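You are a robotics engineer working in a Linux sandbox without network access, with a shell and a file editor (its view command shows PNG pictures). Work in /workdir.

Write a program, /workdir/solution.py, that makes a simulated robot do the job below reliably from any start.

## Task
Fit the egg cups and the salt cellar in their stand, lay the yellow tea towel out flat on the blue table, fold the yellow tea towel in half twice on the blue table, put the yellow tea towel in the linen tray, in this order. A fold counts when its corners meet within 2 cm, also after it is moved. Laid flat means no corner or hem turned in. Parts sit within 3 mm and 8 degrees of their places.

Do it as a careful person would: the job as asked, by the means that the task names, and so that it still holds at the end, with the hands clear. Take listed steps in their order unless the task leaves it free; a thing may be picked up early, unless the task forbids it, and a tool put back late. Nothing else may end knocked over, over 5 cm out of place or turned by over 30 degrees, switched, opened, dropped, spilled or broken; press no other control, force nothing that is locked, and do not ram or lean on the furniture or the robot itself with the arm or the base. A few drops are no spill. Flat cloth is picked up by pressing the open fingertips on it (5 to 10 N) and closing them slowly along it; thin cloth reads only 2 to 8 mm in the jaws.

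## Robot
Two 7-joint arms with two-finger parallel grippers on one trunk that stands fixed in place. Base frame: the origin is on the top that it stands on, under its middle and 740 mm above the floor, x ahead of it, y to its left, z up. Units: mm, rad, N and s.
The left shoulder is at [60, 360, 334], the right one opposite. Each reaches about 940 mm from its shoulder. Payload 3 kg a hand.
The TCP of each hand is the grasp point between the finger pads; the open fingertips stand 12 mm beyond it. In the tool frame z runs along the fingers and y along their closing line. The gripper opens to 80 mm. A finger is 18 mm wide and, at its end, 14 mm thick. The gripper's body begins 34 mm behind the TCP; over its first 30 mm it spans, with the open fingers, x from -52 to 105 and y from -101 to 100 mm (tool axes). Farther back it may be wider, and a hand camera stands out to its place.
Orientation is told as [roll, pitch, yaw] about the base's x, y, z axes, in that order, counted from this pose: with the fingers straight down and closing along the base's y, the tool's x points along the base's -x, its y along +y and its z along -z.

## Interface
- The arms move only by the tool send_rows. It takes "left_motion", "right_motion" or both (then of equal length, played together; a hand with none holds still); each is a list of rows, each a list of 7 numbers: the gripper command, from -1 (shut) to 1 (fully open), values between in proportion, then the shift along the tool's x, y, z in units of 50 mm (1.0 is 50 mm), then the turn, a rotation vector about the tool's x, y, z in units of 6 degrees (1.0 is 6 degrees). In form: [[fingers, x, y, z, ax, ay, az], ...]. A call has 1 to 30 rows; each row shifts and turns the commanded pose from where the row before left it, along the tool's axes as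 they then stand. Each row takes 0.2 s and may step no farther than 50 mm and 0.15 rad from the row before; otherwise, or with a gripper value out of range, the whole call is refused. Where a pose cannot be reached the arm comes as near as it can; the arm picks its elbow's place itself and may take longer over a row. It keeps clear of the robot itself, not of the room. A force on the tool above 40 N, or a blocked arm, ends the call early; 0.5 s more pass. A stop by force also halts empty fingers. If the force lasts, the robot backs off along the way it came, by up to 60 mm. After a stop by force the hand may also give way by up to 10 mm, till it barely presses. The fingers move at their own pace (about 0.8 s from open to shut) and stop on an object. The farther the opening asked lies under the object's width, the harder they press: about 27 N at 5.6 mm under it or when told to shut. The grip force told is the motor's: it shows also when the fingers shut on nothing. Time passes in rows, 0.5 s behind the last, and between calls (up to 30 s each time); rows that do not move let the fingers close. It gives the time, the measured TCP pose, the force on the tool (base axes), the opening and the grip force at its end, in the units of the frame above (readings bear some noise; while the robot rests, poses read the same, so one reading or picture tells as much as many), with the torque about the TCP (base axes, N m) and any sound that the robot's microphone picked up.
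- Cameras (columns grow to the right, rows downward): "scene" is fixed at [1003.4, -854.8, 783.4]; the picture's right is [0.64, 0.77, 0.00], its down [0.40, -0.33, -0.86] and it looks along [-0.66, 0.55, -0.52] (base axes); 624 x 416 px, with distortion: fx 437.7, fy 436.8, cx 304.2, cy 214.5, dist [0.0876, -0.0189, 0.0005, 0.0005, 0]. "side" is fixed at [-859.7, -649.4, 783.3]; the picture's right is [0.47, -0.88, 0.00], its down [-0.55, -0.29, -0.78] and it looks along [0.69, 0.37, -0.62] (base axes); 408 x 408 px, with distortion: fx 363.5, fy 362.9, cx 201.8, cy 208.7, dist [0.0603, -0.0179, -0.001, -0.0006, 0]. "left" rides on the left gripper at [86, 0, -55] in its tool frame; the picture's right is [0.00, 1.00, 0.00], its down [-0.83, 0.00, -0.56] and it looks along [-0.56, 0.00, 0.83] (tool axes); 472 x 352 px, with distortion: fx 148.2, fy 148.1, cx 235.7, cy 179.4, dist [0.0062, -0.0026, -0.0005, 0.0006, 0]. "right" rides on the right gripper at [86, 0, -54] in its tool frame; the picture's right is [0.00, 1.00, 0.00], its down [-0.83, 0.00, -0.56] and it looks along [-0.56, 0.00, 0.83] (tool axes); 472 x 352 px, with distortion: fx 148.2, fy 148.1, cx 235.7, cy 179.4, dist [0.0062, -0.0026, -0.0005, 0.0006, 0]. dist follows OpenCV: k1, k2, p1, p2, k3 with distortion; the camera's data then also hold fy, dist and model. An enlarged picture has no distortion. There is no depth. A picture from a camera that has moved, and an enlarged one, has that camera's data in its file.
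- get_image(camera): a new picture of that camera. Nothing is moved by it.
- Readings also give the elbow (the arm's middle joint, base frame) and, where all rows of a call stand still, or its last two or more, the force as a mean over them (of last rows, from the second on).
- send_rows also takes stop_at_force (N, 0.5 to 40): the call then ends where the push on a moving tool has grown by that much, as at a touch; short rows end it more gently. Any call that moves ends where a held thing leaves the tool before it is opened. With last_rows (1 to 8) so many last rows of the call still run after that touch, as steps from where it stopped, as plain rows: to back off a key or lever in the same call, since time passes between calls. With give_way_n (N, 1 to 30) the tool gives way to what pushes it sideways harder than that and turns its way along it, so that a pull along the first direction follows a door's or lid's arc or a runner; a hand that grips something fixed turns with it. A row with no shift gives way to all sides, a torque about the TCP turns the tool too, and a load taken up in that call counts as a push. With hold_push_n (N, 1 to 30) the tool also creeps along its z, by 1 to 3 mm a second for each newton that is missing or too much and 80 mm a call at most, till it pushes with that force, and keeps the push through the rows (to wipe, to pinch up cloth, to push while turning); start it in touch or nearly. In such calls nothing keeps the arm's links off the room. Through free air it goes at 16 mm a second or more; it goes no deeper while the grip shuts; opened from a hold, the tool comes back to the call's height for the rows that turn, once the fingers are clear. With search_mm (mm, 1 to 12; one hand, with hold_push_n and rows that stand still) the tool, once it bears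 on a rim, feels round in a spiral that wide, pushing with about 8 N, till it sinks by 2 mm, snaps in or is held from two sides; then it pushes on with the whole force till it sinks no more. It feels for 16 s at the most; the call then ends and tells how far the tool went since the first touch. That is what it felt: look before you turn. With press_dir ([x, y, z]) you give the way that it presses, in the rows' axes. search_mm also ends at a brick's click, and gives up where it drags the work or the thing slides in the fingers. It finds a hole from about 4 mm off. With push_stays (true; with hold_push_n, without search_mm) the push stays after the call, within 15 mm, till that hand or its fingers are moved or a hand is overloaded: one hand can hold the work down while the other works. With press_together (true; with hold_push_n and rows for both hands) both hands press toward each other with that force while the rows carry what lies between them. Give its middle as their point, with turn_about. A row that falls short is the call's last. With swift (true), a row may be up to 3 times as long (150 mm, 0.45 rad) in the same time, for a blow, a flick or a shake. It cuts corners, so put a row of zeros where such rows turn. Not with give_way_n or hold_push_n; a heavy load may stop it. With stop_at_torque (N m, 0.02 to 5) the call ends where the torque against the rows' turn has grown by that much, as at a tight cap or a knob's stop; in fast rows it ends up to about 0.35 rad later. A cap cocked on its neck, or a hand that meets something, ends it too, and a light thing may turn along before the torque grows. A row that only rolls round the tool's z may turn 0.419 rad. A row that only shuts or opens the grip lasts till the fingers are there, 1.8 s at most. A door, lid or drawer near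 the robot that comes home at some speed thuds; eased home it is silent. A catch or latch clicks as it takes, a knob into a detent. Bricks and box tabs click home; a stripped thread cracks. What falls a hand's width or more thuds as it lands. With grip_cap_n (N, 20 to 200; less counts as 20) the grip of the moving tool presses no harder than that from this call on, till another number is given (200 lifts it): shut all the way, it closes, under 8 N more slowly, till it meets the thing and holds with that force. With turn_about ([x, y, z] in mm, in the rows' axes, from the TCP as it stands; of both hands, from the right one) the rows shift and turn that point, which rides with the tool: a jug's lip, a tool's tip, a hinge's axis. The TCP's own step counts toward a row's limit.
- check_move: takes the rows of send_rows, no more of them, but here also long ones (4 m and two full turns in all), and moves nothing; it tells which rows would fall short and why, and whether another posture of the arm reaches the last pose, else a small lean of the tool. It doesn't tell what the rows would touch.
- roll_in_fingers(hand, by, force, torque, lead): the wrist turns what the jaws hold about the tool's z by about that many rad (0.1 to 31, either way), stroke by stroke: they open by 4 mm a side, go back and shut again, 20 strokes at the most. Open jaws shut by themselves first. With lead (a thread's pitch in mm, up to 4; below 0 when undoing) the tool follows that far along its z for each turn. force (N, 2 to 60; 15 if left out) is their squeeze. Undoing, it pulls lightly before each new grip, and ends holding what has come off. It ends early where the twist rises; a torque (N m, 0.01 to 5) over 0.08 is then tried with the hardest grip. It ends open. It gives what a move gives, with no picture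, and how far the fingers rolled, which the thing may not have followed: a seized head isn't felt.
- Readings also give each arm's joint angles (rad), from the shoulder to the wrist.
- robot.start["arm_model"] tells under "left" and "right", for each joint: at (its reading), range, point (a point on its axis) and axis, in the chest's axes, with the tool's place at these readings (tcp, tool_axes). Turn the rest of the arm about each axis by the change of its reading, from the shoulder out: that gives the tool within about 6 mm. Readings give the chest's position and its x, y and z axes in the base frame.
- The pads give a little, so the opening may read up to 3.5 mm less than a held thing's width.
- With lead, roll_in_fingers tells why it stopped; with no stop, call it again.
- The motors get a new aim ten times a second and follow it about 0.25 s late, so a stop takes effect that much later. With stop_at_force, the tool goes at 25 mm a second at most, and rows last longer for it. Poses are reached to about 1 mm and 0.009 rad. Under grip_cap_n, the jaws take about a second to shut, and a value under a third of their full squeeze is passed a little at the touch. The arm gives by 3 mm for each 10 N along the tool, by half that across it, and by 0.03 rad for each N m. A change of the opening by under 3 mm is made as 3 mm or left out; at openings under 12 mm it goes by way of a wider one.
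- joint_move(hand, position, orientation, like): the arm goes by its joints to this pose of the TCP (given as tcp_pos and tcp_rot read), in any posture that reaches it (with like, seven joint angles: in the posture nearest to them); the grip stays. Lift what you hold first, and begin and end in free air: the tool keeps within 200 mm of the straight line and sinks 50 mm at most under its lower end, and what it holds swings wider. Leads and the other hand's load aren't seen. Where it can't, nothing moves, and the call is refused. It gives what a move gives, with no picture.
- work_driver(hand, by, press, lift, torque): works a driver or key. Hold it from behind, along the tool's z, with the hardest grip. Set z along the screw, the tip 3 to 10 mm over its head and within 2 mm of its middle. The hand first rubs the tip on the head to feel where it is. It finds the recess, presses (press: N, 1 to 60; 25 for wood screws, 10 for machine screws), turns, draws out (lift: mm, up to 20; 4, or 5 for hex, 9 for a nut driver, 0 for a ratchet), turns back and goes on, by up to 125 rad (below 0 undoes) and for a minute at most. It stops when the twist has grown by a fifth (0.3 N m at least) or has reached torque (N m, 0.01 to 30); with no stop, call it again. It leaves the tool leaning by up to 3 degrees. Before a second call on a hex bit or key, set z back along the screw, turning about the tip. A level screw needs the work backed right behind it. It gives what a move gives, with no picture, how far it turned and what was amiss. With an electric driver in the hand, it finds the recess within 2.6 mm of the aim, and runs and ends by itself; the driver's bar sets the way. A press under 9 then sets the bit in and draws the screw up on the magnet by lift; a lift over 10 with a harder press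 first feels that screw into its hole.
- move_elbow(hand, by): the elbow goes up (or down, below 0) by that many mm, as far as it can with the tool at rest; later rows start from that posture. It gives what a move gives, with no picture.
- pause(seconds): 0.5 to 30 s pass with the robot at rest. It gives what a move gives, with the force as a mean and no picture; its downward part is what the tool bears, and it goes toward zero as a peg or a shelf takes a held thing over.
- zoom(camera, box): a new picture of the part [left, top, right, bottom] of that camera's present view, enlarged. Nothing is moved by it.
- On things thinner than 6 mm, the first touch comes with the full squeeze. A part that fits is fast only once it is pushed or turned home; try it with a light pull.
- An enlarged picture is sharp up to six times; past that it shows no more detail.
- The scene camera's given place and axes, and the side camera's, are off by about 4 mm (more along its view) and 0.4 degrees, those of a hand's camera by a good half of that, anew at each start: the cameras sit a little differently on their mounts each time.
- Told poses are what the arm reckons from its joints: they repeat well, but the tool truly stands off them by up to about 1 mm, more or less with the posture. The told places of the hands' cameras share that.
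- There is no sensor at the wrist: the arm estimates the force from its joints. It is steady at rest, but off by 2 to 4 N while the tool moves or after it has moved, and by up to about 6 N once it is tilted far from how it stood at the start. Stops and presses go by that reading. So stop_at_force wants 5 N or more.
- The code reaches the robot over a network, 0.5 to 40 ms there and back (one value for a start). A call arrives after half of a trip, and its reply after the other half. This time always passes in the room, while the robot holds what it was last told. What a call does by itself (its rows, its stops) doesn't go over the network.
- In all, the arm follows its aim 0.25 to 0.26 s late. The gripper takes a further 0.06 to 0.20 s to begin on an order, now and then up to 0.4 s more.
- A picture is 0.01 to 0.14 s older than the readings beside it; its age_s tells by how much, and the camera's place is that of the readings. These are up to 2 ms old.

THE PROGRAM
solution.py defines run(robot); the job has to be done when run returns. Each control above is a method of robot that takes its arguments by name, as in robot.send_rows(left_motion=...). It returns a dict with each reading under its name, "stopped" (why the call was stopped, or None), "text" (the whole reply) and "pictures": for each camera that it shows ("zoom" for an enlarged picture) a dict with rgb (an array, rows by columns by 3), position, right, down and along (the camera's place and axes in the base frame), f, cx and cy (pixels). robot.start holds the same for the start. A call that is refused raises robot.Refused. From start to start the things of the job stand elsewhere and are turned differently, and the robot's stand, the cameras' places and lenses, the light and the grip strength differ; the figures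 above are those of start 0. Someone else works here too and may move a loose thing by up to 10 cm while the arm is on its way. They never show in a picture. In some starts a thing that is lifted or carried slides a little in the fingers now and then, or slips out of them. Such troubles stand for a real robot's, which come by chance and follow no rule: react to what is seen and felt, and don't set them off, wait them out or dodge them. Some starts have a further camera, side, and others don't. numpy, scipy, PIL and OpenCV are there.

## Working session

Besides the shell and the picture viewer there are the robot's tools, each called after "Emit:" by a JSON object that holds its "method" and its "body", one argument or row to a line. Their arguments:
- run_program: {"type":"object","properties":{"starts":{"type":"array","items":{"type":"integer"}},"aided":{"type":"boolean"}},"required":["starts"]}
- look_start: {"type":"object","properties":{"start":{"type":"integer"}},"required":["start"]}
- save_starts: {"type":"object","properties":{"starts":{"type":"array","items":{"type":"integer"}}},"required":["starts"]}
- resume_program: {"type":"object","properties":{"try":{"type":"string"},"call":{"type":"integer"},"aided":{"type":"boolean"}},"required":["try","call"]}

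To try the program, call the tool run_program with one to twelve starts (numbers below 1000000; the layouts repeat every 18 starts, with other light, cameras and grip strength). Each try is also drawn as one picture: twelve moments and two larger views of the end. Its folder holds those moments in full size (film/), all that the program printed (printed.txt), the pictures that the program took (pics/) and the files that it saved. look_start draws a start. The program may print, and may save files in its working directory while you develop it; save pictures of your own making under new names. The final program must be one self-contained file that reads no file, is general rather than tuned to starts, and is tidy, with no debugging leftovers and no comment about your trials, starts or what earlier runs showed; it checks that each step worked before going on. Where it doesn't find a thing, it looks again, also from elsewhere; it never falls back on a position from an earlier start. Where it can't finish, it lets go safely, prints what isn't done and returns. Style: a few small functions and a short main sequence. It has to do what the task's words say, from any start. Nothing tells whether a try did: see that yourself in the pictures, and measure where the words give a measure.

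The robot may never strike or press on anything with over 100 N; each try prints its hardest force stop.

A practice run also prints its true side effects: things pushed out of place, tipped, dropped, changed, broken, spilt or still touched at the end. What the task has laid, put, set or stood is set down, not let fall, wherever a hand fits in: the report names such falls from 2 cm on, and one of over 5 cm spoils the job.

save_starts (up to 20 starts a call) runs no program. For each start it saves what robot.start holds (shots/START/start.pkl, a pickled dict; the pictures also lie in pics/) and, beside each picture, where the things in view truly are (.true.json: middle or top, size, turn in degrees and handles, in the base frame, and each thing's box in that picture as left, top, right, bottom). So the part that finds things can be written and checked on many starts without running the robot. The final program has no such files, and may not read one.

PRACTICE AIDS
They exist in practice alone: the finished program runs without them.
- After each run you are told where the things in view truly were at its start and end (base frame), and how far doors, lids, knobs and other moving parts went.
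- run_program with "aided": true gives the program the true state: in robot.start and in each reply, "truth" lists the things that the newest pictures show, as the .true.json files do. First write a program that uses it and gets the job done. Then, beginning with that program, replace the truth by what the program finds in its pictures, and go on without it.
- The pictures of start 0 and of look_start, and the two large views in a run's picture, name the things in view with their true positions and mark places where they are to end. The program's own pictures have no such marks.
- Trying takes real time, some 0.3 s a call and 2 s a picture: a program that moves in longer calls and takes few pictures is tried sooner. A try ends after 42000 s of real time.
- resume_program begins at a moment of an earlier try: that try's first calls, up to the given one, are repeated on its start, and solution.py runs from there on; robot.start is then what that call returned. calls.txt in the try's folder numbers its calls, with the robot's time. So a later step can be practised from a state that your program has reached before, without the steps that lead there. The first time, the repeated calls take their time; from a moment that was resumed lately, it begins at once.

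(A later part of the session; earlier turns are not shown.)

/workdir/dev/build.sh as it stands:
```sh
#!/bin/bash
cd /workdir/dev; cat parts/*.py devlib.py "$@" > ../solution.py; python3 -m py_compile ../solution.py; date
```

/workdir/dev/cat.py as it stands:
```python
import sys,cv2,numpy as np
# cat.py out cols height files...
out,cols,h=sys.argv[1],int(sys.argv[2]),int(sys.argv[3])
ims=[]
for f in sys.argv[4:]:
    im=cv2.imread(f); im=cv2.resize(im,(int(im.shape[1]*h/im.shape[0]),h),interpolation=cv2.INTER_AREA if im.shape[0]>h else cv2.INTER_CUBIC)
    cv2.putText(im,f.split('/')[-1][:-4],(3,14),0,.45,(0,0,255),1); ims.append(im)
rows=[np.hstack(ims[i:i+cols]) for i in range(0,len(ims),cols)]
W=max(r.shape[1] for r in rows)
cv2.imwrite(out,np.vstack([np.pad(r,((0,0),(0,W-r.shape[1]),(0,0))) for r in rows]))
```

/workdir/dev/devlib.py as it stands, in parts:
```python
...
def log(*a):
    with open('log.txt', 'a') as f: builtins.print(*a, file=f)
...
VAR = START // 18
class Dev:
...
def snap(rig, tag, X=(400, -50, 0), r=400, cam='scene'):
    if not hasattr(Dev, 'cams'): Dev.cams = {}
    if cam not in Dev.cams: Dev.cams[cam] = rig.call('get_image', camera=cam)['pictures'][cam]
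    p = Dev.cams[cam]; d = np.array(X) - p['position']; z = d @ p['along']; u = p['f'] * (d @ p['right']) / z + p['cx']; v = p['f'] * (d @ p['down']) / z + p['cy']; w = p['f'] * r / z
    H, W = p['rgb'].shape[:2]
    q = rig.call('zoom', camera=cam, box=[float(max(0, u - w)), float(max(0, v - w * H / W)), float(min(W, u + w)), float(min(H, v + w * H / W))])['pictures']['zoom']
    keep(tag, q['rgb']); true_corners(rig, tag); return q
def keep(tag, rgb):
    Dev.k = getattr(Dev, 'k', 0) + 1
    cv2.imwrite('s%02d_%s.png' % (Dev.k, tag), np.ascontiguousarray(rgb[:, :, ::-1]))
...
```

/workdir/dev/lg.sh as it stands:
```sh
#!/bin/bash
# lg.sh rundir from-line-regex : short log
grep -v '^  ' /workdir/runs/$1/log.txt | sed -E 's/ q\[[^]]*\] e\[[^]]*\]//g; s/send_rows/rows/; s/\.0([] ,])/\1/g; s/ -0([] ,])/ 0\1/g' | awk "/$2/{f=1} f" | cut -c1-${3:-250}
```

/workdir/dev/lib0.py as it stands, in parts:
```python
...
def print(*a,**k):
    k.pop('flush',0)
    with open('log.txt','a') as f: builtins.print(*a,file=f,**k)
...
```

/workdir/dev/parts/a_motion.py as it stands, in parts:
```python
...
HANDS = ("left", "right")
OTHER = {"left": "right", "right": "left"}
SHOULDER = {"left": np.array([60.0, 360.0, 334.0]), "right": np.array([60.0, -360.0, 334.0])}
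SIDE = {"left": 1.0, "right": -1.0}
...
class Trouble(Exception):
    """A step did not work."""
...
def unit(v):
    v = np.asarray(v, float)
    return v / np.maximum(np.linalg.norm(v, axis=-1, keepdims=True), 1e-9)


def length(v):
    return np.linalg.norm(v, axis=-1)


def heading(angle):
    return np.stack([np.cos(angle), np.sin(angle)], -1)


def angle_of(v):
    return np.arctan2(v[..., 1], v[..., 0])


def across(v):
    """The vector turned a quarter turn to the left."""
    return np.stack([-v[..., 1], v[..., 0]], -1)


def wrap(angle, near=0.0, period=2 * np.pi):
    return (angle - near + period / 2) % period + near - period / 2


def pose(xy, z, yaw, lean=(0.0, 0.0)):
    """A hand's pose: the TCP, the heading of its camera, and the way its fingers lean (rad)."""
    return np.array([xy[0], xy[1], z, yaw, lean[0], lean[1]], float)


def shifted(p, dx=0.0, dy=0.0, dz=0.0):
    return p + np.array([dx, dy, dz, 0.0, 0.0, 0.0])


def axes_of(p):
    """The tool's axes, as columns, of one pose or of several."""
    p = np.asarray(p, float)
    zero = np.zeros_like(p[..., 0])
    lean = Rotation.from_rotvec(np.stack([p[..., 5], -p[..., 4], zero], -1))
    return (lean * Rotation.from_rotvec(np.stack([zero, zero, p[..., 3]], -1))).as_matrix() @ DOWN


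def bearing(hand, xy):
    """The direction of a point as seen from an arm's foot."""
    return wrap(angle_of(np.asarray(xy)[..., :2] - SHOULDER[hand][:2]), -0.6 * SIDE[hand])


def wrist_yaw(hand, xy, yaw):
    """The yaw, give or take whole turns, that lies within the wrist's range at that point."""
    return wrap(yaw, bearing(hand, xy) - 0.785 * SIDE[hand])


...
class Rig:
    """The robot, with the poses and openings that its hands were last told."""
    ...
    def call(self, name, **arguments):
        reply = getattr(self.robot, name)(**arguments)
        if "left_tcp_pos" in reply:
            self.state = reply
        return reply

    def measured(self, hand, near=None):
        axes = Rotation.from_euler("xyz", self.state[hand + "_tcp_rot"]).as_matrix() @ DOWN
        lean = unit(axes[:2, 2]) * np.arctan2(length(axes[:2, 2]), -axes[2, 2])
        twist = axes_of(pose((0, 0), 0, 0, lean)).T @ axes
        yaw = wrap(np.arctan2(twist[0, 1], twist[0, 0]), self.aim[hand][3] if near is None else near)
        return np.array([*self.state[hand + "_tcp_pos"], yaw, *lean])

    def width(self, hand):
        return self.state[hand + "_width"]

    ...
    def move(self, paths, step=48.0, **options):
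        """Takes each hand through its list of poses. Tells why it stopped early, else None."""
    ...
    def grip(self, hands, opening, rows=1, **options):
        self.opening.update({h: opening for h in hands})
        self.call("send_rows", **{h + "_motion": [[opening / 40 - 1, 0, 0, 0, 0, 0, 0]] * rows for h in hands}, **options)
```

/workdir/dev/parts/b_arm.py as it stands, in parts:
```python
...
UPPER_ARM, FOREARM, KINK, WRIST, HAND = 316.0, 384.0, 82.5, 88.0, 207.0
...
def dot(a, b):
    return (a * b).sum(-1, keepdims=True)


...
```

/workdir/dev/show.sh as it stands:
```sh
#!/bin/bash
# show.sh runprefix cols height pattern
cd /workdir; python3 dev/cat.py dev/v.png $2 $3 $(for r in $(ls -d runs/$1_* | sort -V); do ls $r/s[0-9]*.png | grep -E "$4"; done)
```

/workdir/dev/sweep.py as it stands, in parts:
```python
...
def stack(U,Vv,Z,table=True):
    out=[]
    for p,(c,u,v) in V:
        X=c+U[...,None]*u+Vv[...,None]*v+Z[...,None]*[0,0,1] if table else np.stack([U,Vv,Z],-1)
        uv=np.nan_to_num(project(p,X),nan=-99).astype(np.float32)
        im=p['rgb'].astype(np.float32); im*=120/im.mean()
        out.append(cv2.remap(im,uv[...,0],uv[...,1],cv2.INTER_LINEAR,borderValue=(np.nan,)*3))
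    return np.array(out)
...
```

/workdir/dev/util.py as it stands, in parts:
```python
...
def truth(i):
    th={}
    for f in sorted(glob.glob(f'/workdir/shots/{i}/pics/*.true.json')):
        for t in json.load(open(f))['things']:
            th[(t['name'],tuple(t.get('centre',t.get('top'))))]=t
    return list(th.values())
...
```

```bash
cd /workdir/dev; cat > y_common.py <<'E'
def rep(*a):
    log('REP',*a)
    with open('rep.txt','a') as f: builtins.print(*a,file=f)
class Table:
    def __init__(s,c,u): s.c=np.asarray(c,float); s.u=np.asarray(u,float); s.v=-across(s.u); s.yu=angle_of(s.u); s.yv=angle_of(s.v)
    def at(s,u,v): return s.c+s.u*u+s.v*v
    def of(s,p): return (np.asarray(p)[...,:2]-s.c)@np.stack([s.u,s.v],1)
def true_table():
    t=Dev.truth['blue table'][0]; return Table(t['top'][:2],-heading(np.radians(t['yaw'])))
def wrist_span(hand,p):
    along=axes_of(p)[...,2]; f=p[...,:3]-HAND*along-SHOULDER[hand]; h=dot(f,along)
    return np.hypot(h[...,0],length(f-h*along)-WRIST)
def poised(hand,xy,z,yaw,free=False):
    out=unit(np.asarray(xy)-SHOULDER[hand][:2]); e=out if free else heading(yaw)
    leans=np.array(sorted(np.arange(-.62-min(z,200)/700,.36+min(z,200)/400,.02),key=abs))
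    P=np.array([pose(xy,z,wrist_yaw(hand,xy,yaw),e*l) for l in leans]); s=wrist_span(hand,P)
    return P[np.argmin(np.maximum(0,np.maximum(250-s,s-675))+10*abs(leans))]
def facing(hand,xy,yaw):
    def cost(y):
        p=poised(hand,xy,15,y); return max(0,250-wrist_span(hand,p))+abs(p[3]-bearing(hand,xy)+.785*SIDE[hand])
    return min((yaw,yaw+np.pi),key=cost)
def tips(p): return 12*np.cos(length(p[4:]))+9*np.sin(abs(p[4:]@heading(p[3])))
def swing(rig,h):
    q=rig.state[h+'_joint angles']; e=np.array(rig.state[h+'_elbow'])-SHOULDER[h]
    return abs(across(unit(rig.measured(h)[:2]-SHOULDER[h][:2]))@e[:2])
def elbows(rig,hands=HANDS,limit=35):
    for h in hands:
        if swing(rig,h)>limit: rig.call('move_elbow',hand=h,by=200)
def reach(rig,paths,step=48,tol=4):
    for i in range(3):
        why=rig.move(paths,step)
        if why and 'short' not in why: raise Trouble(why)
        if all(length(rig.measured(h)[:3]-p[-1][:3])<tol for h,p in paths.items()): return
        rig.aim.update({h:rig.measured(h) for h in paths}); paths={h:p[-1:] for h,p in paths.items()}
    raise Trouble('not reached')
def jaws(rig,hands,widths,shift=None,**o):
    rows={h:[] for h in hands}
    for h in hands:
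        for w in widths:
            d=np.r_[shift[h]*(w-rig.opening[h]),0] if shift else np.zeros(3)
            rows[h].append([w/40-1,*(axes_of(rig.aim[h]).T@d/50),0,0,0]); rig.opening[h]=w; rig.aim[h]=shifted(rig.aim[h],*d)
    r=rig.call('send_rows',**{h+'_motion':v for h,v in rows.items()},**o)
    if r['stopped']: rig.aim.update({h:rig.measured(h) for h in hands})
    return r['stopped']
def up(rig,h,z):
    p=rig.aim[h]; return poised(h,p[:2],z,p[3]) if abs(poised(h,p[:2],z,p[3])[3]-p[3])<1 else shifted(p,dz=z-p[2])
def nip(rig,h,p,inward,w,roll=.025,sweep=0,dz=0,stepw=5,tag='',yaw=None):
    """closing along inward; the outer finger is the lower one; sweep 1: the inner finger stands still"""
    yaw=facing(h,p,angle_of(inward)+np.pi/2) if yaw is None else yaw
    P=poised(h,p,15,yaw); P[4:]+=inward*roll; P[2]=tips(P)+.5+dz; rig.opening[h]=w
    reach(rig,{h:[poised(h,p,110,yaw)]}); elbows(rig,[h])
    reach(rig,{h:[shifted(P,dz=14),shifted(P,dz=6)]}); why=rig.move({h:[P]},step=1.5); z=rig.measured(h)[2]-P[2]
    why2=None if why else jaws(rig,[h],[float(v) for v in np.arange(w-stepw,13,-stepw)]+[0,0],{h:-inward*sweep/2} if sweep else None)
    if why2: rig.move({h:[shifted(rig.measured(h),dz=1.5)]}); rig.grip([h],0,2)
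    ok=not why and rig.width(h)>1.1
    rep('nip',tag,h,'give %.1f'%z,'w',rig.width(h),rig.state[h+'_grip_force'],ok,*[s.split(' at ')[1][:5] for s in(why,why2) if s and ' at ' in s])
    if not ok:
        rig.move({h:[shifted(rig.measured(h),dz=3)]}); rig.grip([h],w); reach(rig,{h:[poised(h,p,110,yaw)]})
    return ok
def taut(rig,more,force=6):
    d=unit((rig.aim['left']-rig.aim['right'])[:2]); rig.move({h:[shifted(rig.aim[h],*(d*SIDE[h]*5))] for h in HANDS},step=3)
    why=rig.move({h:[shifted(rig.aim[h],*(d*SIDE[h]*more/2))] for h in HANDS},step=10,stop_at_force=force)
    s=length(rig.aim['left'][:3]-rig.aim['right'][:3]); rep('span',int(s),bool(why)); return s
def pic(rig,h,tag,box=None):
    p=rig.call('zoom',camera=h,box=box)['pictures']['zoom'] if box else rig.call('get_image',camera=h)['pictures'][h]
    keep(tag,p['rgb']); pickle.dump((p,{k:v for k,v in rig.state.items() if k not in('pictures','truth')},dict(Dev.truth)),open('s%02d_%s.pkl'%(Dev.k,tag),'wb')); return p
def tw(): return Dev.truth['yellow tea towel'][0]
def corners(T): return T.of(np.array(tw()['own_corners']))
def tell(T,tag):
    c=np.array(tw()['own_corners']); rep(tag,tw()['lies_open'],'top',tw()['top_z'],[int(length(c[i]-c[i-1])) for i in range(4)],str(np.c_[corners(T),c[:,2]].round().astype(int).tolist()).replace(' ',''))
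    return corners(T)
def inward_yaw(T,h): return T.yu+(np.pi if h=='left' else 0)
def hover(rig,T,h,z=300,du=215):
    p=poised(h,T.at(T.mid+du*SIDE[h],190),z,inward_yaw(T,h)); return p
def survey(rig,T,tag,hands=HANDS):
    reach(rig,{h:[up(rig,h,max(rig.aim[h][2],130)),hover(rig,T,h)] for h in hands}); elbows(rig,hands)
    for h in hands: pic(rig,h,tag+'_'+h[0],[80,120,392,352])
    return tell(T,tag)
def scene(rig,T,tag,z=0,r=380): snap(rig,tag,(*T.at(T.mid,190),z),r)
def slide_tray(rig,T,frm,to):
    h='left'; (c0,a0),(c1,a1)=frm,to
    def P(c,a,z): return poised(h,c-heading(a)*113,z,a+turn)
    turn=facing(h,c0-heading(a0)*113,a0+np.pi/2)-a0; rig.opening[h]=40
    reach(rig,{h:[P(c0,a0,150)]}); elbows(rig,[h]); reach(rig,{h:[P(c0,a0,26)]},step=25); rig.grip([h],0); rep('rim',rig.width(h))
    reach(rig,{h:[P(c0+(c1-c0)*k,a0+(a1-a0)*k,26) for k in(.5,1)]},step=14); rig.grip([h],30); reach(rig,{h:[P(c1,a1,150)]})
    pic(rig,h,'tray'); t=Dev.truth['linen tray inside'][0]; rep('tray',T.of(t['top']),t['yaw'],'wanted',T.of(c1),np.degrees(a1).round())
def tray_now(T):
    t=Dev.truth['linen tray inside'][0]; return np.array(t['top'][:2]),wrap(np.radians(t['yaw']),T.yu,np.pi)
SPOT=np.array([380.,-60])
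def fetch(rig,T):
    h='right'; c=np.array(tw()['own_corners'][0])[:2]; d=unit(np.array(tw()['centre'])[:2]-c); p=c+d*22
    S=SHOULDER[h][:2]; b0,b1=bearing(h,rig.aim[h]),bearing(h,p); yaw=facing(h,p,angle_of(d))
    P=poised(h,p,15,yaw); P[2]=tips(P)+.3; rig.opening[h]=40
    arc=[pose(S+heading(b)*430,330,b+(P[3]-b1)*k+(rig.aim[h][3]-b0)*(1-k)) for k in np.linspace(0,1,5)[1:-1] for b in [b0+(b1-b0)*k]]
    reach(rig,{h:arc+[poised(h,p,200,yaw)]}); elbows(rig,[h]); pic(rig,h,'heap')
    reach(rig,{h:[shifted(P,dz=70),shifted(P,dz=8),P]}); rig.grip([h],0,2); rep('first',rig.width(h))
    reach(rig,{h:[poised(h,p,200,yaw),pose(S+heading(b1)*max(330,length(p-S)-60),480,P[3],heading(b1)*.1),pose(S+heading(b1)*400,740,P[3],heading(b1)*.5)]}); elbows(rig,[h])
    b2=bearing(h,SPOT)
    reach(rig,{h:[pose(S+heading(b)*(400+39*k),740+30*k,b+(P[3]-b1)*(1-k)+.45*k,heading(b)*.55) for k in np.linspace(0,1,8)[1:] for b in [b1+(b2-b1)*k]]}); elbows(rig,[h])
def take_lowest(rig,T):
    hd=np.radians(-110); e=heading(hd); h='left'; rig.opening[h]=80
    reach(rig,{h:[pose(SPOT-e*260,300,hd,e*.6),pose(SPOT-e*150,215,hd,e*1.2)]}); rig.call('pause',seconds=1.5); pic(rig,h,'air')
    c=np.array(tw()['own_corners']); c=c[np.argmin(c[:,2])]; z=c[2]+20; rep('lowest',c)
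    reach(rig,{h:[pose(c[:2]-e*90,z,hd,e*1.5),pose(c[:2]+e*3,z,hd,e*1.5)]},step=35); rig.grip([h],0,2); rep('air',rig.width(h))
def both(T,span,v,z,yaw,free=True): return {h:poised(h,T.at(T.mid+SIDE[h]*span/2,v),z,yaw[h],free) for h in HANDS}
def lay(rig,T,span,yaw,prof,free=True,step=32):
    P=[both(T,span,v,z,yaw,free) for v,z in prof]; reach(rig,{h:[p[h] for p in P] for h in HANDS},step=step)
def diagonal(rig,T):
    yaw={h:inward_yaw(T,h) for h in HANDS}; P=both(T,500,170,330,yaw); a,b=rig.aim['left'],rig.aim['right']
    mid={'left':(a+P['left'])/2,'right':(b+P['right'])/2}; mid['left'][2]=300; mid['right'][2]=600
    reach(rig,{h:[mid[h],P[h]] for h in HANDS}); elbows(rig); s=taut(rig,70)
    lay(rig,T,s-12,yaw,[(80,300),(90,265),(210,170),(335,75)]); elbows(rig)
    h='left'; reach(rig,{h:[shifted(rig.aim[h],*(-T.v*10-T.u*25),-25)]}); rig.grip([h],40)
def spread(rig,shift,hands=HANDS,dz=1.3):
    reach(rig,{h:[shifted(rig.aim[h],dz=tips(rig.aim[h])+dz-rig.aim[h][2])] for h in hands},step=2)
    why=jaws(rig,hands,[14.,23.,32.,41.,50.],shift)
    if why: rep('spread',why[:90])
    reach(rig,{h:[shifted(rig.aim[h],dz=30)] for h in hands})
def sides(c):
    o=np.argsort(c[:,1]); return [{h:max(c[k],key=lambda p:p[0]*SIDE[h]) for h in HANDS} for k in(o[:2],o[2:])]
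def setup(robot):
    rig=Rig(robot); T=true_table(); T.mid=100; return rig,T
E
cat > e14.py <<'E'
IN=lambda e:[(425,370),(425,190),(360,165),(e+60,60),(e+15,30),(e,20)]
OUT=lambda e:[(e-330,380),(e-345,340),(e-290,300),(e-30,50),(e,20)]
def flatten(rig,T,V):
    fetch(rig,T); take_lowest(rig,T); diagonal(rig,T); h='left'
    for i in range(4):
        c=np.array([T.at(*p) for p in survey(rig,T,'diag',[h])]); a=unit(c[0]-c[3]); b=unit(c[2]-c[3]); b=unit(b-a*(a@b))
        if nip(rig,h,c[3]+a*(14+4*i)+b*21,b,50+4*i,tag='D',yaw=angle_of(a)): break
    yaw={'left':inward_yaw(T,'left'),'right':T.yu-.785}; P=both(T,390,240,400,yaw)
    reach(rig,{g:[up(rig,g,140),P[g]] for g in HANDS}); elbows(rig); s=taut(rig,90); scene(rig,T,'long',200)
    lay(rig,T,s-4,yaw,IN(45)); spread(rig,{'left':-T.v/2,'right':-T.v*0}); c=survey(rig,T,'flat0')
    for k in (1,2):
        far=k%2; E=sides(c)[far]
        for h in HANDS:
            for i in range(4):
                E=sides(c)[far]; a=unit(T.at(*E[OTHER[h]])-T.at(*E[h])); b=across(a)*SIDE[h]*(1-2*far)
                p,d=(a*21+b*(10+4*i),a) if V<2 else (a*(12+4*i)+b*21,b)
                if nip(rig,h,T.at(*E[h])+p,d,50+4*i,tag='edge'): break
                c=survey(rig,T,'again',[h])
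        yaw={g:(facing(g,rig.aim[g][:2],T.yv) if V<2 else inward_yaw(T,g)) for g in HANDS}
        yaw={g:wrap(yaw[g],rig.aim[g][3],np.pi) for g in HANDS}
        P=both(T,430,200,380,yaw); reach(rig,{g:[up(rig,g,90),P[g]] for g in HANDS}); elbows(rig); s=taut(rig,70); scene(rig,T,'long',200)
        inset=10 if V<2 else 21
        lay(rig,T,s-3,yaw,OUT(355-inset) if far else IN(25+inset),free=V>=2)
        spread(rig,{g:(T.u*SIDE[g] if V<2 else T.v*(2*far-1))/2 for g in HANDS}); c=survey(rig,T,'flat%d'%k)
        if tw()['lies_open']>.97: break
    return c
def fold1(rig,T,c):
    for h in HANDS:
        for i in range(3):
            near,far=[{g:T.at(*e[g]) for g in HANDS} for e in sides(c)]; b=unit(far[h]-near[h]); a=-across(b)*SIDE[h]
            if nip(rig,h,(near[h]+far[h])/2+a*(12+5*i),b,70,roll=0,dz=.6,tag='mid',yaw=angle_of(a)): break
    yaw={h:inward_yaw(T,h) for h in HANDS}; P=both(T,450,220,230,yaw)
    reach(rig,{g:[up(rig,g,100),P[g]] for g in HANDS}); elbows(rig); s=taut(rig,50); scene(rig,T,'f1hang',100); tell(T,'f1hang')
    lay(rig,T,s-3,yaw,[(360,200),(310,160),(165,45),(130,20)]); rig.grip(HANDS,24); return survey(rig,T,'f1')
def ends(T,c):
    o=np.argsort(c[:,0]); return [T.at(*c[k].mean(0)) for k in(o[:2],o[2:])]
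def fold2(rig,T,c,V):
    h='left'; reach(rig,{'right':[poised('right',T.at(-260,230),380,T.yu,True)]})
    lo,hi=ends(T,c); a=unit(lo-hi); side=-across(a)*np.sign(-across(a)@-T.v); lo,hi=lo+side*78,hi+side*78
    for i in range(3):
        if nip(rig,h,hi+a*(18+4*i),a,70,roll=.05,sweep=.6,dz=1.2,tag='end'): break
    yaw=rig.aim[h][3]; Q=lambda p,z:poised(h,p,z,yaw)
    if V%2:
        reach(rig,{h:[Q(hi+a*60,110),Q(hi+a*250,230)]},step=30); scene(rig,T,'f2hang',100); tell(T,'f2hang')
        reach(rig,{h:[Q(lo-a*80,110),Q(lo-a*12,26)]},step=25); rig.grip([h],30); return survey(rig,T,'f2',[h])
    reach(rig,{h:[Q(hi+a*60,150),Q(hi+a*200,530)]},step=35); rig.call('pause',seconds=1); scene(rig,T,'f2hang',200,450); tell(T,'f2hang')
    reach(rig,{h:[Q(hi+a*260,470),Q(hi+a*490,240)]},step=25); scene(rig,T,'f2half',100); c=tell(T,'f2half')
    z=np.array(tw()['own_corners'])[:,2]; e=T.at(*c[np.argsort(z)[:2]].mean(0))+side*78
    reach(rig,{h:[Q(e+a*170,180),Q(e+a*70,90),Q(e+a*24,24)]},step=25); spread(rig,{h:-a/2},[h],5.); return survey(rig,T,'f2',[h])
@guarded
def run(robot):
    rig,T=setup(robot); V=VAR%4; home=tray_now(T); aside=(T.at(500,180),T.yu)
    slide_tray(rig,T,home,aside); reach(rig,{'left':[hover(rig,T,'left')]})
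    c=flatten(rig,T,V); c=fold1(rig,T,c); c=fold2(rig,T,c,V); scene(rig,T,'end')
E
./build.sh y_common.py e14.py
```

```text
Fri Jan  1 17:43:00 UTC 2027
```

Emit:
{"method": "run_program", "body": {
  "starts": [2,20,38,56,12,30,48,66],
  "aided": true
}}

```text
start 2: the program ran to its end; ended at 128 s after 66 calls; force stops 1, the hardest at 55 N; side effects: drying towel is still touched; picture: runs/015_start2/film.png
truly, at the start (base frame, mm): egg cup stand middle [474.0, -502.0, 8.0], turned 95.0 degrees; banded egg cup middle [326.0, -532.0, 26.0], turned 41.0 degrees; banded egg cup middle [531.0, -319.0, 26.0], turned 13.0 degrees; banded egg cup middle [199.0, -373.0, 26.0], turned -37.0 degrees; banded egg cup middle [390.0, -382.0, 26.0], turned -21.0 degrees; blue salt cellar middle [168.0, -447.0, 35.0], turned 1.0 degrees; yellow tea towel middle [144.0, -906.0, 22.0], its own corners [[250.0, -788.0, 1.0], [199.0, -888.0, 1.0], [-10.0, -908.0, 1.0], [239.0, -1020.0, 1.0]], 25% lying open; blue table top [210.0, -100.0, 0.0], turned -90.0 degrees; linen tray inside top [361.0, 365.0, 5.0], turned -89.0 degrees; plastic plant pot middle [-85.0, -910.0, 60.0], turned -90.0 degrees; succulent middle [-85.0, -570.0, 53.0], turned 160.0 degrees
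truly, at the end (base frame, mm): egg cup stand middle [474.0, -502.0, 8.0], turned 95.0 degrees; banded egg cup middle [326.0, -532.0, 26.0], turned 41.0 degrees; banded egg cup middle [531.0, -319.0, 26.0], turned 13.0 degrees; banded egg cup middle [199.0, -373.0, 26.0], turned -37.0 degrees; banded egg cup middle [390.0, -382.0, 26.0], turned -21.0 degrees; blue salt cellar middle [168.0, -447.0, 35.0], turned 1.0 degrees; yellow tea towel middle [365.0, -13.0, 3.0], its own corners [[265.0, -201.0, 13.0], [526.0, -267.0, 1.0], [537.0, 245.0, 3.0], [221.0, 223.0, 3.0]], 85% lying open; blue table top [210.0, -100.0, 0.0], turned -90.0 degrees; linen tray inside top [389.0, 402.0, 5.0], turned -90.0 degrees; linen tray middle [389.0, 402.0, 15.0], turned 90.0 degrees
EXC Trouble('stopped in row 3 (left hand): the force on the tool passed its limit at 55 N (the readings are from after the stop); the commanded pose is now the measured one')

start 20: the program ran to its end; ended at 78 s after 41 calls; force stops 1, the hardest at 58 N; side effects: drying towel is still touched; picture: runs/015_start20/film.png
truly, at the start (base frame, mm): egg cup stand middle [474.0, -502.0, 8.0], turned 95.0 degrees; banded egg cup middle [326.0, -532.0, 26.0], turned 41.0 degrees; banded egg cup middle [531.0, -319.0, 26.0], turned 13.0 degrees; banded egg cup middle [199.0, -373.0, 26.0], turned -37.0 degrees; banded egg cup middle [390.0, -382.0, 26.0], turned -21.0 degrees; blue salt cellar middle [168.0, -447.0, 35.0], turned 1.0 degrees; yellow tea towel middle [144.0, -906.0, 22.0], its own corners [[250.0, -788.0, 1.0], [199.0, -888.0, 1.0], [-10.0, -908.0, 1.0], [239.0, -1020.0, 1.0]], 25% lying open; blue table top [210.0, -100.0, 0.0], turned -90.0 degrees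; linen tray inside top [361.0, 365.0, 5.0], turned -89.0 degrees; plastic plant pot middle [-85.0, -910.0, 60.0], turned -90.0 degrees; succulent middle [-85.0, -570.0, 53.0], turned 160.0 degrees
truly, at the end (base frame, mm): egg cup stand middle [474.0, -502.0, 8.0], turned 95.0 degrees; banded egg cup middle [326.0, -532.0, 26.0], turned 41.0 degrees; banded egg cup middle [531.0, -319.0, 26.0], turned 13.0 degrees; banded egg cup middle [199.0, -373.0, 26.0], turned -37.0 degrees; banded egg cup middle [390.0, -382.0, 26.0], turned -21.0 degrees; blue salt cellar middle [168.0, -447.0, 35.0], turned 1.0 degrees; yellow tea towel middle [372.0, -46.0, 5.0], its own corners [[268.0, -195.0, 12.0], [518.0, -307.0, 1.0], [568.0, 193.0, 4.0], [253.0, 224.0, 10.0]], 87% lying open; blue table top [210.0, -100.0, 0.0], turned -90.0 degrees; linen tray inside top [390.0, 402.0, 5.0], turned -90.0 degrees; linen tray middle [390.0, 402.0, 15.0], turned 90.0 degrees
EXC Trouble('stopped in row 3 (left hand): the force on the tool passed its limit at 58 N (the readings are from after the stop); the commanded pose is now the measured one')

start 38: the program ran to its end; ended at 78 s after 42 calls; force stops 1, the hardest at 50 N; side effects: drying towel is still touched; picture: runs/015_start38/film.png
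truly, at the start (base frame, mm): egg cup stand middle [474.0, -502.0, 8.0], turned 95.0 degrees; banded egg cup middle [326.0, -532.0, 26.0], turned 41.0 degrees; banded egg cup middle [531.0, -319.0, 26.0], turned 13.0 degrees; banded egg cup middle [199.0, -373.0, 26.0], turned -37.0 degrees; banded egg cup middle [390.0, -382.0, 26.0], turned -21.0 degrees; blue salt cellar middle [168.0, -447.0, 35.0], turned 1.0 degrees; yellow tea towel middle [144.0, -906.0, 22.0], its own corners [[250.0, -788.0, 1.0], [199.0, -888.0, 1.0], [-10.0, -908.0, 1.0], [239.0, -1020.0, 1.0]], 25% lying open; blue table top [210.0, -100.0, 0.0], turned -90.0 degrees; linen tray inside top [361.0, 365.0, 5.0], turned -89.0 degrees; plastic plant pot middle [-85.0, -910.0, 60.0], turned -90.0 degrees; succulent middle [-85.0, -570.0, 53.0], turned 160.0 degrees
truly, at the end (base frame, mm): egg cup stand middle [474.0, -502.0, 8.0], turned 95.0 degrees; banded egg cup middle [326.0, -532.0, 26.0], turned 41.0 degrees; banded egg cup middle [531.0, -319.0, 26.0], turned 13.0 degrees; banded egg cup middle [199.0, -373.0, 26.0], turned -37.0 degrees; banded egg cup middle [390.0, -382.0, 26.0], turned -21.0 degrees; blue salt cellar middle [168.0, -447.0, 35.0], turned 1.0 degrees; yellow tea towel middle [359.0, -34.0, 4.0], its own corners [[268.0, -197.0, 8.0], [506.0, -294.0, 1.0], [548.0, 211.0, 1.0], [252.0, 233.0, 18.0]], 83% lying open; blue table top [210.0, -100.0, 0.0], turned -90.0 degrees; linen tray inside top [388.0, 403.0, 5.0], turned -90.0 degrees; linen tray middle [388.0, 403.0, 15.0], turned 90.0 degrees
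EXC Trouble('stopped in row 3 (left hand): the force on the tool passed its limit at 50 N (the readings are from after the stop); the commanded pose is now the measured one')

start 56: the program ran to its end; ended at 72 s after 41 calls; force stops 1, the hardest at 68 N; side effects: drying towel is still touched; picture: runs/015_start56/film.png
truly, at the start (base frame, mm): egg cup stand middle [474.0, -502.0, 8.0], turned 95.0 degrees; banded egg cup middle [326.0, -532.0, 26.0], turned 41.0 degrees; banded egg cup middle [531.0, -319.0, 26.0], turned 13.0 degrees; banded egg cup middle [199.0, -373.0, 26.0], turned -37.0 degrees; banded egg cup middle [390.0, -382.0, 26.0], turned -21.0 degrees; blue salt cellar middle [168.0, -447.0, 35.0], turned 1.0 degrees; yellow tea towel middle [144.0, -906.0, 22.0], its own corners [[250.0, -788.0, 1.0], [199.0, -888.0, 1.0], [-10.0, -908.0, 1.0], [239.0, -1020.0, 1.0]], 25% lying open; blue table top [210.0, -100.0, 0.0], turned -90.0 degrees; linen tray inside top [361.0, 365.0, 5.0], turned -89.0 degrees; plastic plant pot middle [-85.0, -910.0, 60.0], turned -90.0 degrees; succulent middle [-85.0, -570.0, 53.0], turned 160.0 degrees
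truly, at the end (base frame, mm): egg cup stand middle [474.0, -502.0, 8.0], turned 95.0 degrees; banded egg cup middle [326.0, -532.0, 26.0], turned 41.0 degrees; banded egg cup middle [531.0, -319.0, 26.0], turned 13.0 degrees; banded egg cup middle [199.0, -373.0, 26.0], turned -37.0 degrees; banded egg cup middle [390.0, -382.0, 26.0], turned -21.0 degrees; blue salt cellar middle [168.0, -447.0, 35.0], turned 1.0 degrees; yellow tea towel middle [368.0, -47.0, 5.0], its own corners [[271.0, -194.0, 9.0], [510.0, -310.0, 1.0], [566.0, 189.0, 2.0], [252.0, 225.0, 10.0]], 83% lying open; blue table top [210.0, -100.0, 0.0], turned -90.0 degrees; linen tray inside top [389.0, 403.0, 5.0], turned -90.0 degrees; linen tray middle [389.0, 403.0, 15.0], turned 90.0 degrees
EXC Trouble('stopped in row 3 (left hand): the force on the tool passed its limit at 68 N (the readings are from after the stop); the commanded pose is now the measured one')

start 12: the program ran to its end; ended at 21 s after 12 calls; force stops 0; side effects: none; picture: runs/015_start12/film.png
truly, at the start (base frame, mm): egg cup stand middle [220.0, -279.0, 8.0], turned 60.0 degrees; banded egg cup middle [34.0, -93.0, 26.0], turned 39.0 degrees; banded egg cup middle [209.0, -93.0, 26.0], turned -24.0 degrees; banded egg cup middle [92.0, -166.0, 26.0], turned 179.0 degrees; banded egg cup middle [84.0, 71.0, 26.0], turned 58.0 degrees; blue salt cellar middle [267.0, -131.0, 35.0], turned 145.0 degrees; yellow tea towel middle [-384.0, -439.0, 23.0], its own corners [[-229.0, -394.0, 1.0], [-332.0, -426.0, 1.0], [-415.0, -410.0, 33.0], [-363.0, -575.0, 1.0]], 21% lying open; blue table top [290.0, 205.0, 0.0], turned -135.0 degrees; linen tray inside top [583.0, 343.0, 5.0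], turned -126.0 degrees
truly, at the end (base frame, mm): egg cup stand middle [220.0, -279.0, 8.0], turned 60.0 degrees; banded egg cup middle [34.0, -93.0, 26.0], turned 39.0 degrees; banded egg cup middle [209.0, -93.0, 26.0], turned -24.0 degrees; banded egg cup middle [92.0, -166.0, 26.0], turned 179.0 degrees; banded egg cup middle [84.0, 71.0, 26.0], turned 58.0 degrees; blue salt cellar middle [267.0, -131.0, 35.0], turned 145.0 degrees; yellow tea towel middle [-384.0, -439.0, 23.0], its own corners [[-229.0, -394.0, 1.0], [-332.0, -426.0, 1.0], [-415.0, -410.0, 33.0], [-363.0, -575.0, 1.0]], 21% lying open; blue table top [290.0, 205.0, 0.0], turned -135.0 degrees; linen tray inside top [772.0, 434.0, 5.0], turned -135.0 degrees; linen tray middle [772.0, 434.0, 15.0], turned 45.0 degrees; succulent middle [-251.0, 81.0, 53.0], turned 115.0 degrees
EXC Trouble('not reached')

start 30: the program ran to its end; ended at 23 s after 12 calls; force stops 0; side effects: none; picture: runs/015_start30/film.png
truly, at the start (base frame, mm): egg cup stand middle [220.0, -279.0, 8.0], turned 60.0 degrees; banded egg cup middle [34.0, -93.0, 26.0], turned 39.0 degrees; banded egg cup middle [209.0, -93.0, 26.0], turned -24.0 degrees; banded egg cup middle [92.0, -166.0, 26.0], turned 179.0 degrees; banded egg cup middle [84.0, 71.0, 26.0], turned 58.0 degrees; blue salt cellar middle [267.0, -131.0, 35.0], turned 145.0 degrees; yellow tea towel middle [-384.0, -439.0, 23.0], its own corners [[-229.0, -394.0, 1.0], [-332.0, -426.0, 1.0], [-415.0, -410.0, 33.0], [-363.0, -575.0, 1.0]], 21% lying open; blue table top [290.0, 205.0, 0.0], turned -135.0 degrees; linen tray inside top [583.0, 343.0, 5.0], turned -126.0 degrees
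truly, at the end (base frame, mm): egg cup stand middle [220.0, -279.0, 8.0], turned 60.0 degrees; banded egg cup middle [34.0, -93.0, 26.0], turned 39.0 degrees; banded egg cup middle [209.0, -93.0, 26.0], turned -24.0 degrees; banded egg cup middle [92.0, -166.0, 26.0], turned 179.0 degrees; banded egg cup middle [84.0, 71.0, 26.0], turned 58.0 degrees; blue salt cellar middle [267.0, -131.0, 35.0], turned 145.0 degrees; yellow tea towel middle [-384.0, -439.0, 23.0], its own corners [[-229.0, -394.0, 1.0], [-332.0, -426.0, 1.0], [-415.0, -410.0, 33.0], [-363.0, -575.0, 1.0]], 21% lying open; blue table top [290.0, 205.0, 0.0], turned -135.0 degrees; linen tray inside top [771.0, 434.0, 5.0], turned -135.0 degrees; linen tray middle [771.0, 434.0, 15.0], turned 45.0 degrees; succulent middle [-251.0, 81.0, 53.0], turned 115.0 degrees
EXC Trouble('not reached')

start 48: the program ran to its end; ended at 25 s after 12 calls; force stops 0; side effects: none; picture: runs/015_start48/film.png
truly, at the start (base frame, mm): egg cup stand middle [220.0, -279.0, 8.0], turned 60.0 degrees; banded egg cup middle [34.0, -93.0, 26.0], turned 39.0 degrees; banded egg cup middle [209.0, -93.0, 26.0], turned -24.0 degrees; banded egg cup middle [92.0, -166.0, 26.0], turned 179.0 degrees; banded egg cup middle [84.0, 71.0, 26.0], turned 58.0 degrees; blue salt cellar middle [267.0, -131.0, 35.0], turned 145.0 degrees; yellow tea towel middle [-384.0, -439.0, 23.0], its own corners [[-229.0, -394.0, 1.0], [-332.0, -426.0, 1.0], [-415.0, -410.0, 33.0], [-363.0, -575.0, 1.0]], 21% lying open; blue table top [290.0, 205.0, 0.0], turned -135.0 degrees; linen tray inside top [583.0, 343.0, 5.0], turned -126.0 degrees
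truly, at the end (base frame, mm): egg cup stand middle [220.0, -279.0, 8.0], turned 60.0 degrees; banded egg cup middle [34.0, -93.0, 26.0], turned 39.0 degrees; banded egg cup middle [209.0, -93.0, 26.0], turned -24.0 degrees; banded egg cup middle [92.0, -166.0, 26.0], turned 179.0 degrees; banded egg cup middle [84.0, 71.0, 26.0], turned 58.0 degrees; blue salt cellar middle [267.0, -131.0, 35.0], turned 145.0 degrees; yellow tea towel middle [-384.0, -439.0, 23.0], its own corners [[-229.0, -394.0, 1.0], [-332.0, -426.0, 1.0], [-415.0, -410.0, 33.0], [-363.0, -575.0, 1.0]], 21% lying open; blue table top [290.0, 205.0, 0.0], turned -135.0 degrees; linen tray inside top [771.0, 435.0, 5.0], turned -135.0 degrees; linen tray middle [771.0, 435.0, 15.0], turned 45.0 degrees; succulent middle [-251.0, 81.0, 53.0], turned 115.0 degrees
EXC Trouble('not reached')

start 66: the program ran to its end; ended at 21 s after 12 calls; force stops 0; side effects: none; picture: runs/015_start66/film.png
truly, at the start (base frame, mm): egg cup stand middle [220.0, -279.0, 8.0], turned 60.0 degrees; banded egg cup middle [34.0, -93.0, 26.0], turned 39.0 degrees; banded egg cup middle [209.0, -93.0, 26.0], turned -24.0 degrees; banded egg cup middle [92.0, -166.0, 26.0], turned 179.0 degrees; banded egg cup middle [84.0, 71.0, 26.0], turned 58.0 degrees; blue salt cellar middle [267.0, -131.0, 35.0], turned 145.0 degrees; yellow tea towel middle [-384.0, -439.0, 23.0], its own corners [[-229.0, -394.0, 1.0], [-332.0, -426.0, 1.0], [-415.0, -410.0, 33.0], [-363.0, -575.0, 1.0]], 21% lying open; blue table top [290.0, 205.0, 0.0], turned -135.0 degrees; linen tray inside top [583.0, 343.0, 5.0], turned -126.0 degrees
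truly, at the end (base frame, mm): egg cup stand middle [220.0, -279.0, 8.0], turned 60.0 degrees; banded egg cup middle [34.0, -93.0, 26.0], turned 39.0 degrees; banded egg cup middle [209.0, -93.0, 26.0], turned -24.0 degrees; banded egg cup middle [92.0, -166.0, 26.0], turned 179.0 degrees; banded egg cup middle [84.0, 71.0, 26.0], turned 58.0 degrees; blue salt cellar middle [267.0, -131.0, 35.0], turned 145.0 degrees; yellow tea towel middle [-384.0, -439.0, 23.0], its own corners [[-229.0, -394.0, 1.0], [-332.0, -426.0, 1.0], [-415.0, -410.0, 33.0], [-363.0, -575.0, 1.0]], 21% lying open; blue table top [290.0, 205.0, 0.0], turned -135.0 degrees; linen tray inside top [771.0, 435.0, 5.0], turned -135.0 degrees; linen tray middle [771.0, 435.0, 15.0], turned 45.0 degrees; succulent middle [-251.0, 81.0, 53.0], turned 115.0 degrees
EXC Trouble('not reached')
```

```bash
cd /workdir/runs; cat 015_start2/rep.txt | cut -c1-170; tail -3 015_start20/rep.txt; cd ../dev; ./lg.sh 015_start20 '#39' 330 | tail -8; grep -E '^#1[012]' ../runs/015_start12/log.txt | cut -c1-400; ./show.sh 015 6 200 'diag|long|flat'
```

```text
rim 3.8
tray [502.0 179.0] -90.0 wanted [500.0 180.0] 90.0
first 2.9
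lowest [366.0 -40.0 211.0]
air 1.9
span 565 True
diag 0.47 top 79.0 [374, 243, 414, 248] [[-160,333,73],[-33,138,3],[348,302,7],[156,145,1]]
nip D left give 2.5 w 0.0 20.5 False
diag 0.46 top 80.0 [376, 243, 413, 230] [[-160,333,73],[-33,138,3],[347,302,7],[166,160,1]]
nip D left give 2.2 w 0.0 20.1 False
diag 0.44 top 79.0 [375, 243, 413, 208] [[-160,333,73],[-33,138,3],[347,302,7],[176,182,1]]
nip D left give 2.2 w 0.0 1.1 False
diag 0.42 top 79.0 [373, 243, 413, 189] [[-160,333,73],[-33,138,3],[347,302,7],[184,206,1]]
nip D left give 2.8 w 2.6 25.9 True
span 430 True
diag 0.41 top 89.0 [337, 222, 386, 220] [[-160,334,71],[-55,150,2],[307,284,7],[123,163,1]]
nip D left give 1.6 w 2.6 36.6 True
span 421 True
#10 send_rows r1 t 19.4 r [60.3 47.4 329.7 105.8 -0.2 -0.0] F[2.2, 1.7, 0.7] w40.1/0.2 q[1.23,-0.45,0.31,2.51,0.16,1.06,-0.41] e[13 -413 653] 
#11 send_rows r1 t 20.1 r [54.4 37.8 327.3 107.8 0.0 0.0] F[0.3, 1.1, 0.2] w40.1/0.1 q[1.25,-0.48,0.31,2.54,0.16,1.06,-0.43] e[11 -423 650] 
#12 send_rows r1 t 20.9 r [54.5 37.9 327.2 107.7 0.0 -0.1] F[0.3, 1.1, 0.1] w40.1/0.0 q[1.25,-0.47,0.31,2.54,0.16,1.06,-0.43] e[11 -423 650] 
```

```bash
cd /workdir/runs; grep -v '^  ' 015_start20/log.txt | grep -v TOWEL | tail -7 | cut -c1-420
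```

```text
REP span 421 True
#40 send_rows r22 t 77.0 l [255.2 210.4 20.2 -90.4 -15.4 12.2] F[2.2, -2.2, -1.2] w2.6/36.8 q[0.67,0.2,-0.01,2.92,-0.01,0.36,-0.92] e[173 271 627] r [255.2 -209.3 21.2 44.7 -15.5 -12.1] F[2.3, 2.7, 0.8] w2.6/37.6 q[0.25,0.21,0.33,2.92,-0.26,0.38,0.06] e[192 -300 626] 
#41 send_rows r6 t 78.4 l [256.4 208.9 19.5 -90.0 -15.0 12.0] F[0.8, -1.7, 0.4] w2.6/37.1 q[0.67,0.2,-0.01,2.92,-0.01,0.35,-0.9] e[173 271 626] r [254.9 -209.3 18.6 44.6 -15.4 -11.9] F[1.5, 0.5, 3.5] w2.6/37.3 q[0.25,0.22,0.32,2.92,-0.28,0.37,0.07] e[196 -299 624] stopped in row 3 (left hand): the force on the tool passed its limit at 58 N (the readings
Traceback (most recent call last):
<run_path>.Trouble: stopped in row 3 (left hand): the force on the tool passed its limit at 58 N (the readings are from after the stop); the commanded pose is now the measured one

REAL 248
```

View /workdir/dev/v.png

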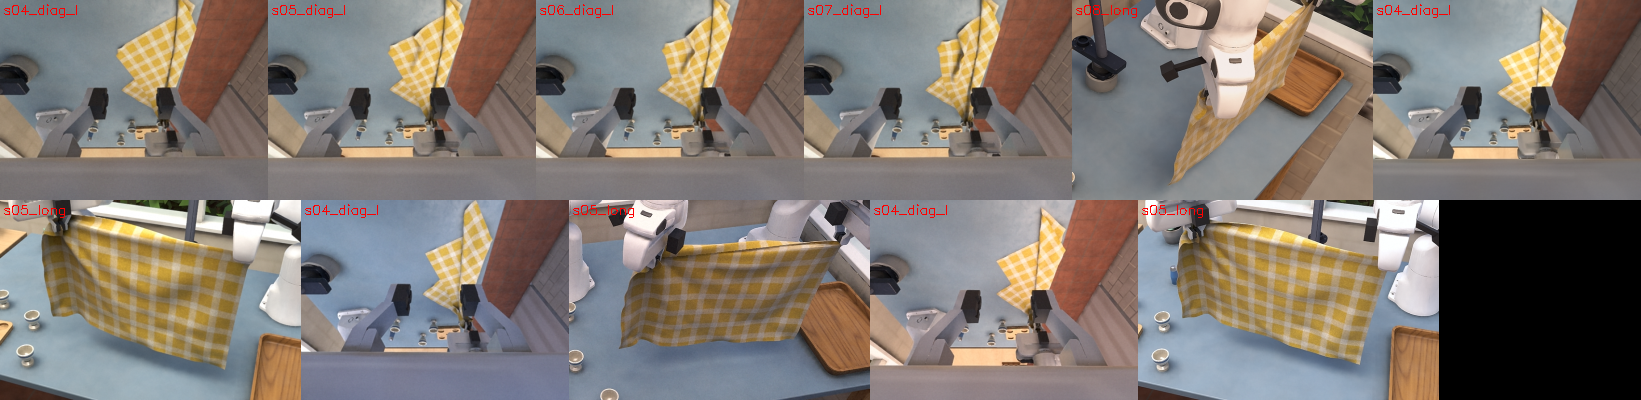

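```bash
cd /workdir/dev; sed -i 's/SHOULDER\[hand\]\[:2\]), -0.6 \* SIDE\[hand\])/SHOULDER[hand][:2]), -0.7)/' parts/a_motion.py
python3 - <<'E'
s=open('y_common.py').read()
s=s.replace("yaw=facing(h,p,angle_of(d))\n","yaw=angle_of(d)\n").replace("[80,120,392,352]","[70,0,402,248]")
s=s.replace("""def diagonal(rig,T):""","""def diagonal(rig,T,way=1):""").replace("""    lay(rig,T,s-12,yaw,[(80,300),(90,265),(210,170),(335,75)]); elbows(rig)
    h='left'; reach(rig,{h:[shifted(rig.aim[h],*(-T.v*10-T.u*25),-25)]}); rig.grip([h],40)""","""    lay(rig,T,s-12,yaw,[(205+way*v,z) for v,z in [(-125,300),(-115,265),(5,170),(130,75)]]); elbows(rig)
    h='left'; reach(rig,{h:[shifted(rig.aim[h],*(-T.v*10*way-T.u*25),-20)]}); rig.grip([h],40)""")
open('y_common.py','w').write(s)
s=open('e14.py').read()
s=s.replace("diagonal(rig,T); h='left'","way=1-2*(V%2); diagonal(rig,T,way); h='left'")
s=s.replace("T.yu-.785}","T.yu-.785*way}").replace("lay(rig,T,s-4,yaw,IN(45)); spread(rig,{'left':-T.v/2,'right':-T.v*0});","lay(rig,T,s-4,yaw,[(v,max(z,32)) for v,z in (IN(45) if way>0 else OUT(335))]); rig.grip(HANDS,40);")
s=s.replace("far=k%2;","far=(k+V)%2;").replace("c=fold2(rig,T,c,V)","c=fold2(rig,T,c,V//2)")
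open('e14.py','w').write(s)
E
./build.sh y_common.py e14.py
```

```text
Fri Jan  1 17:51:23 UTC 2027
```

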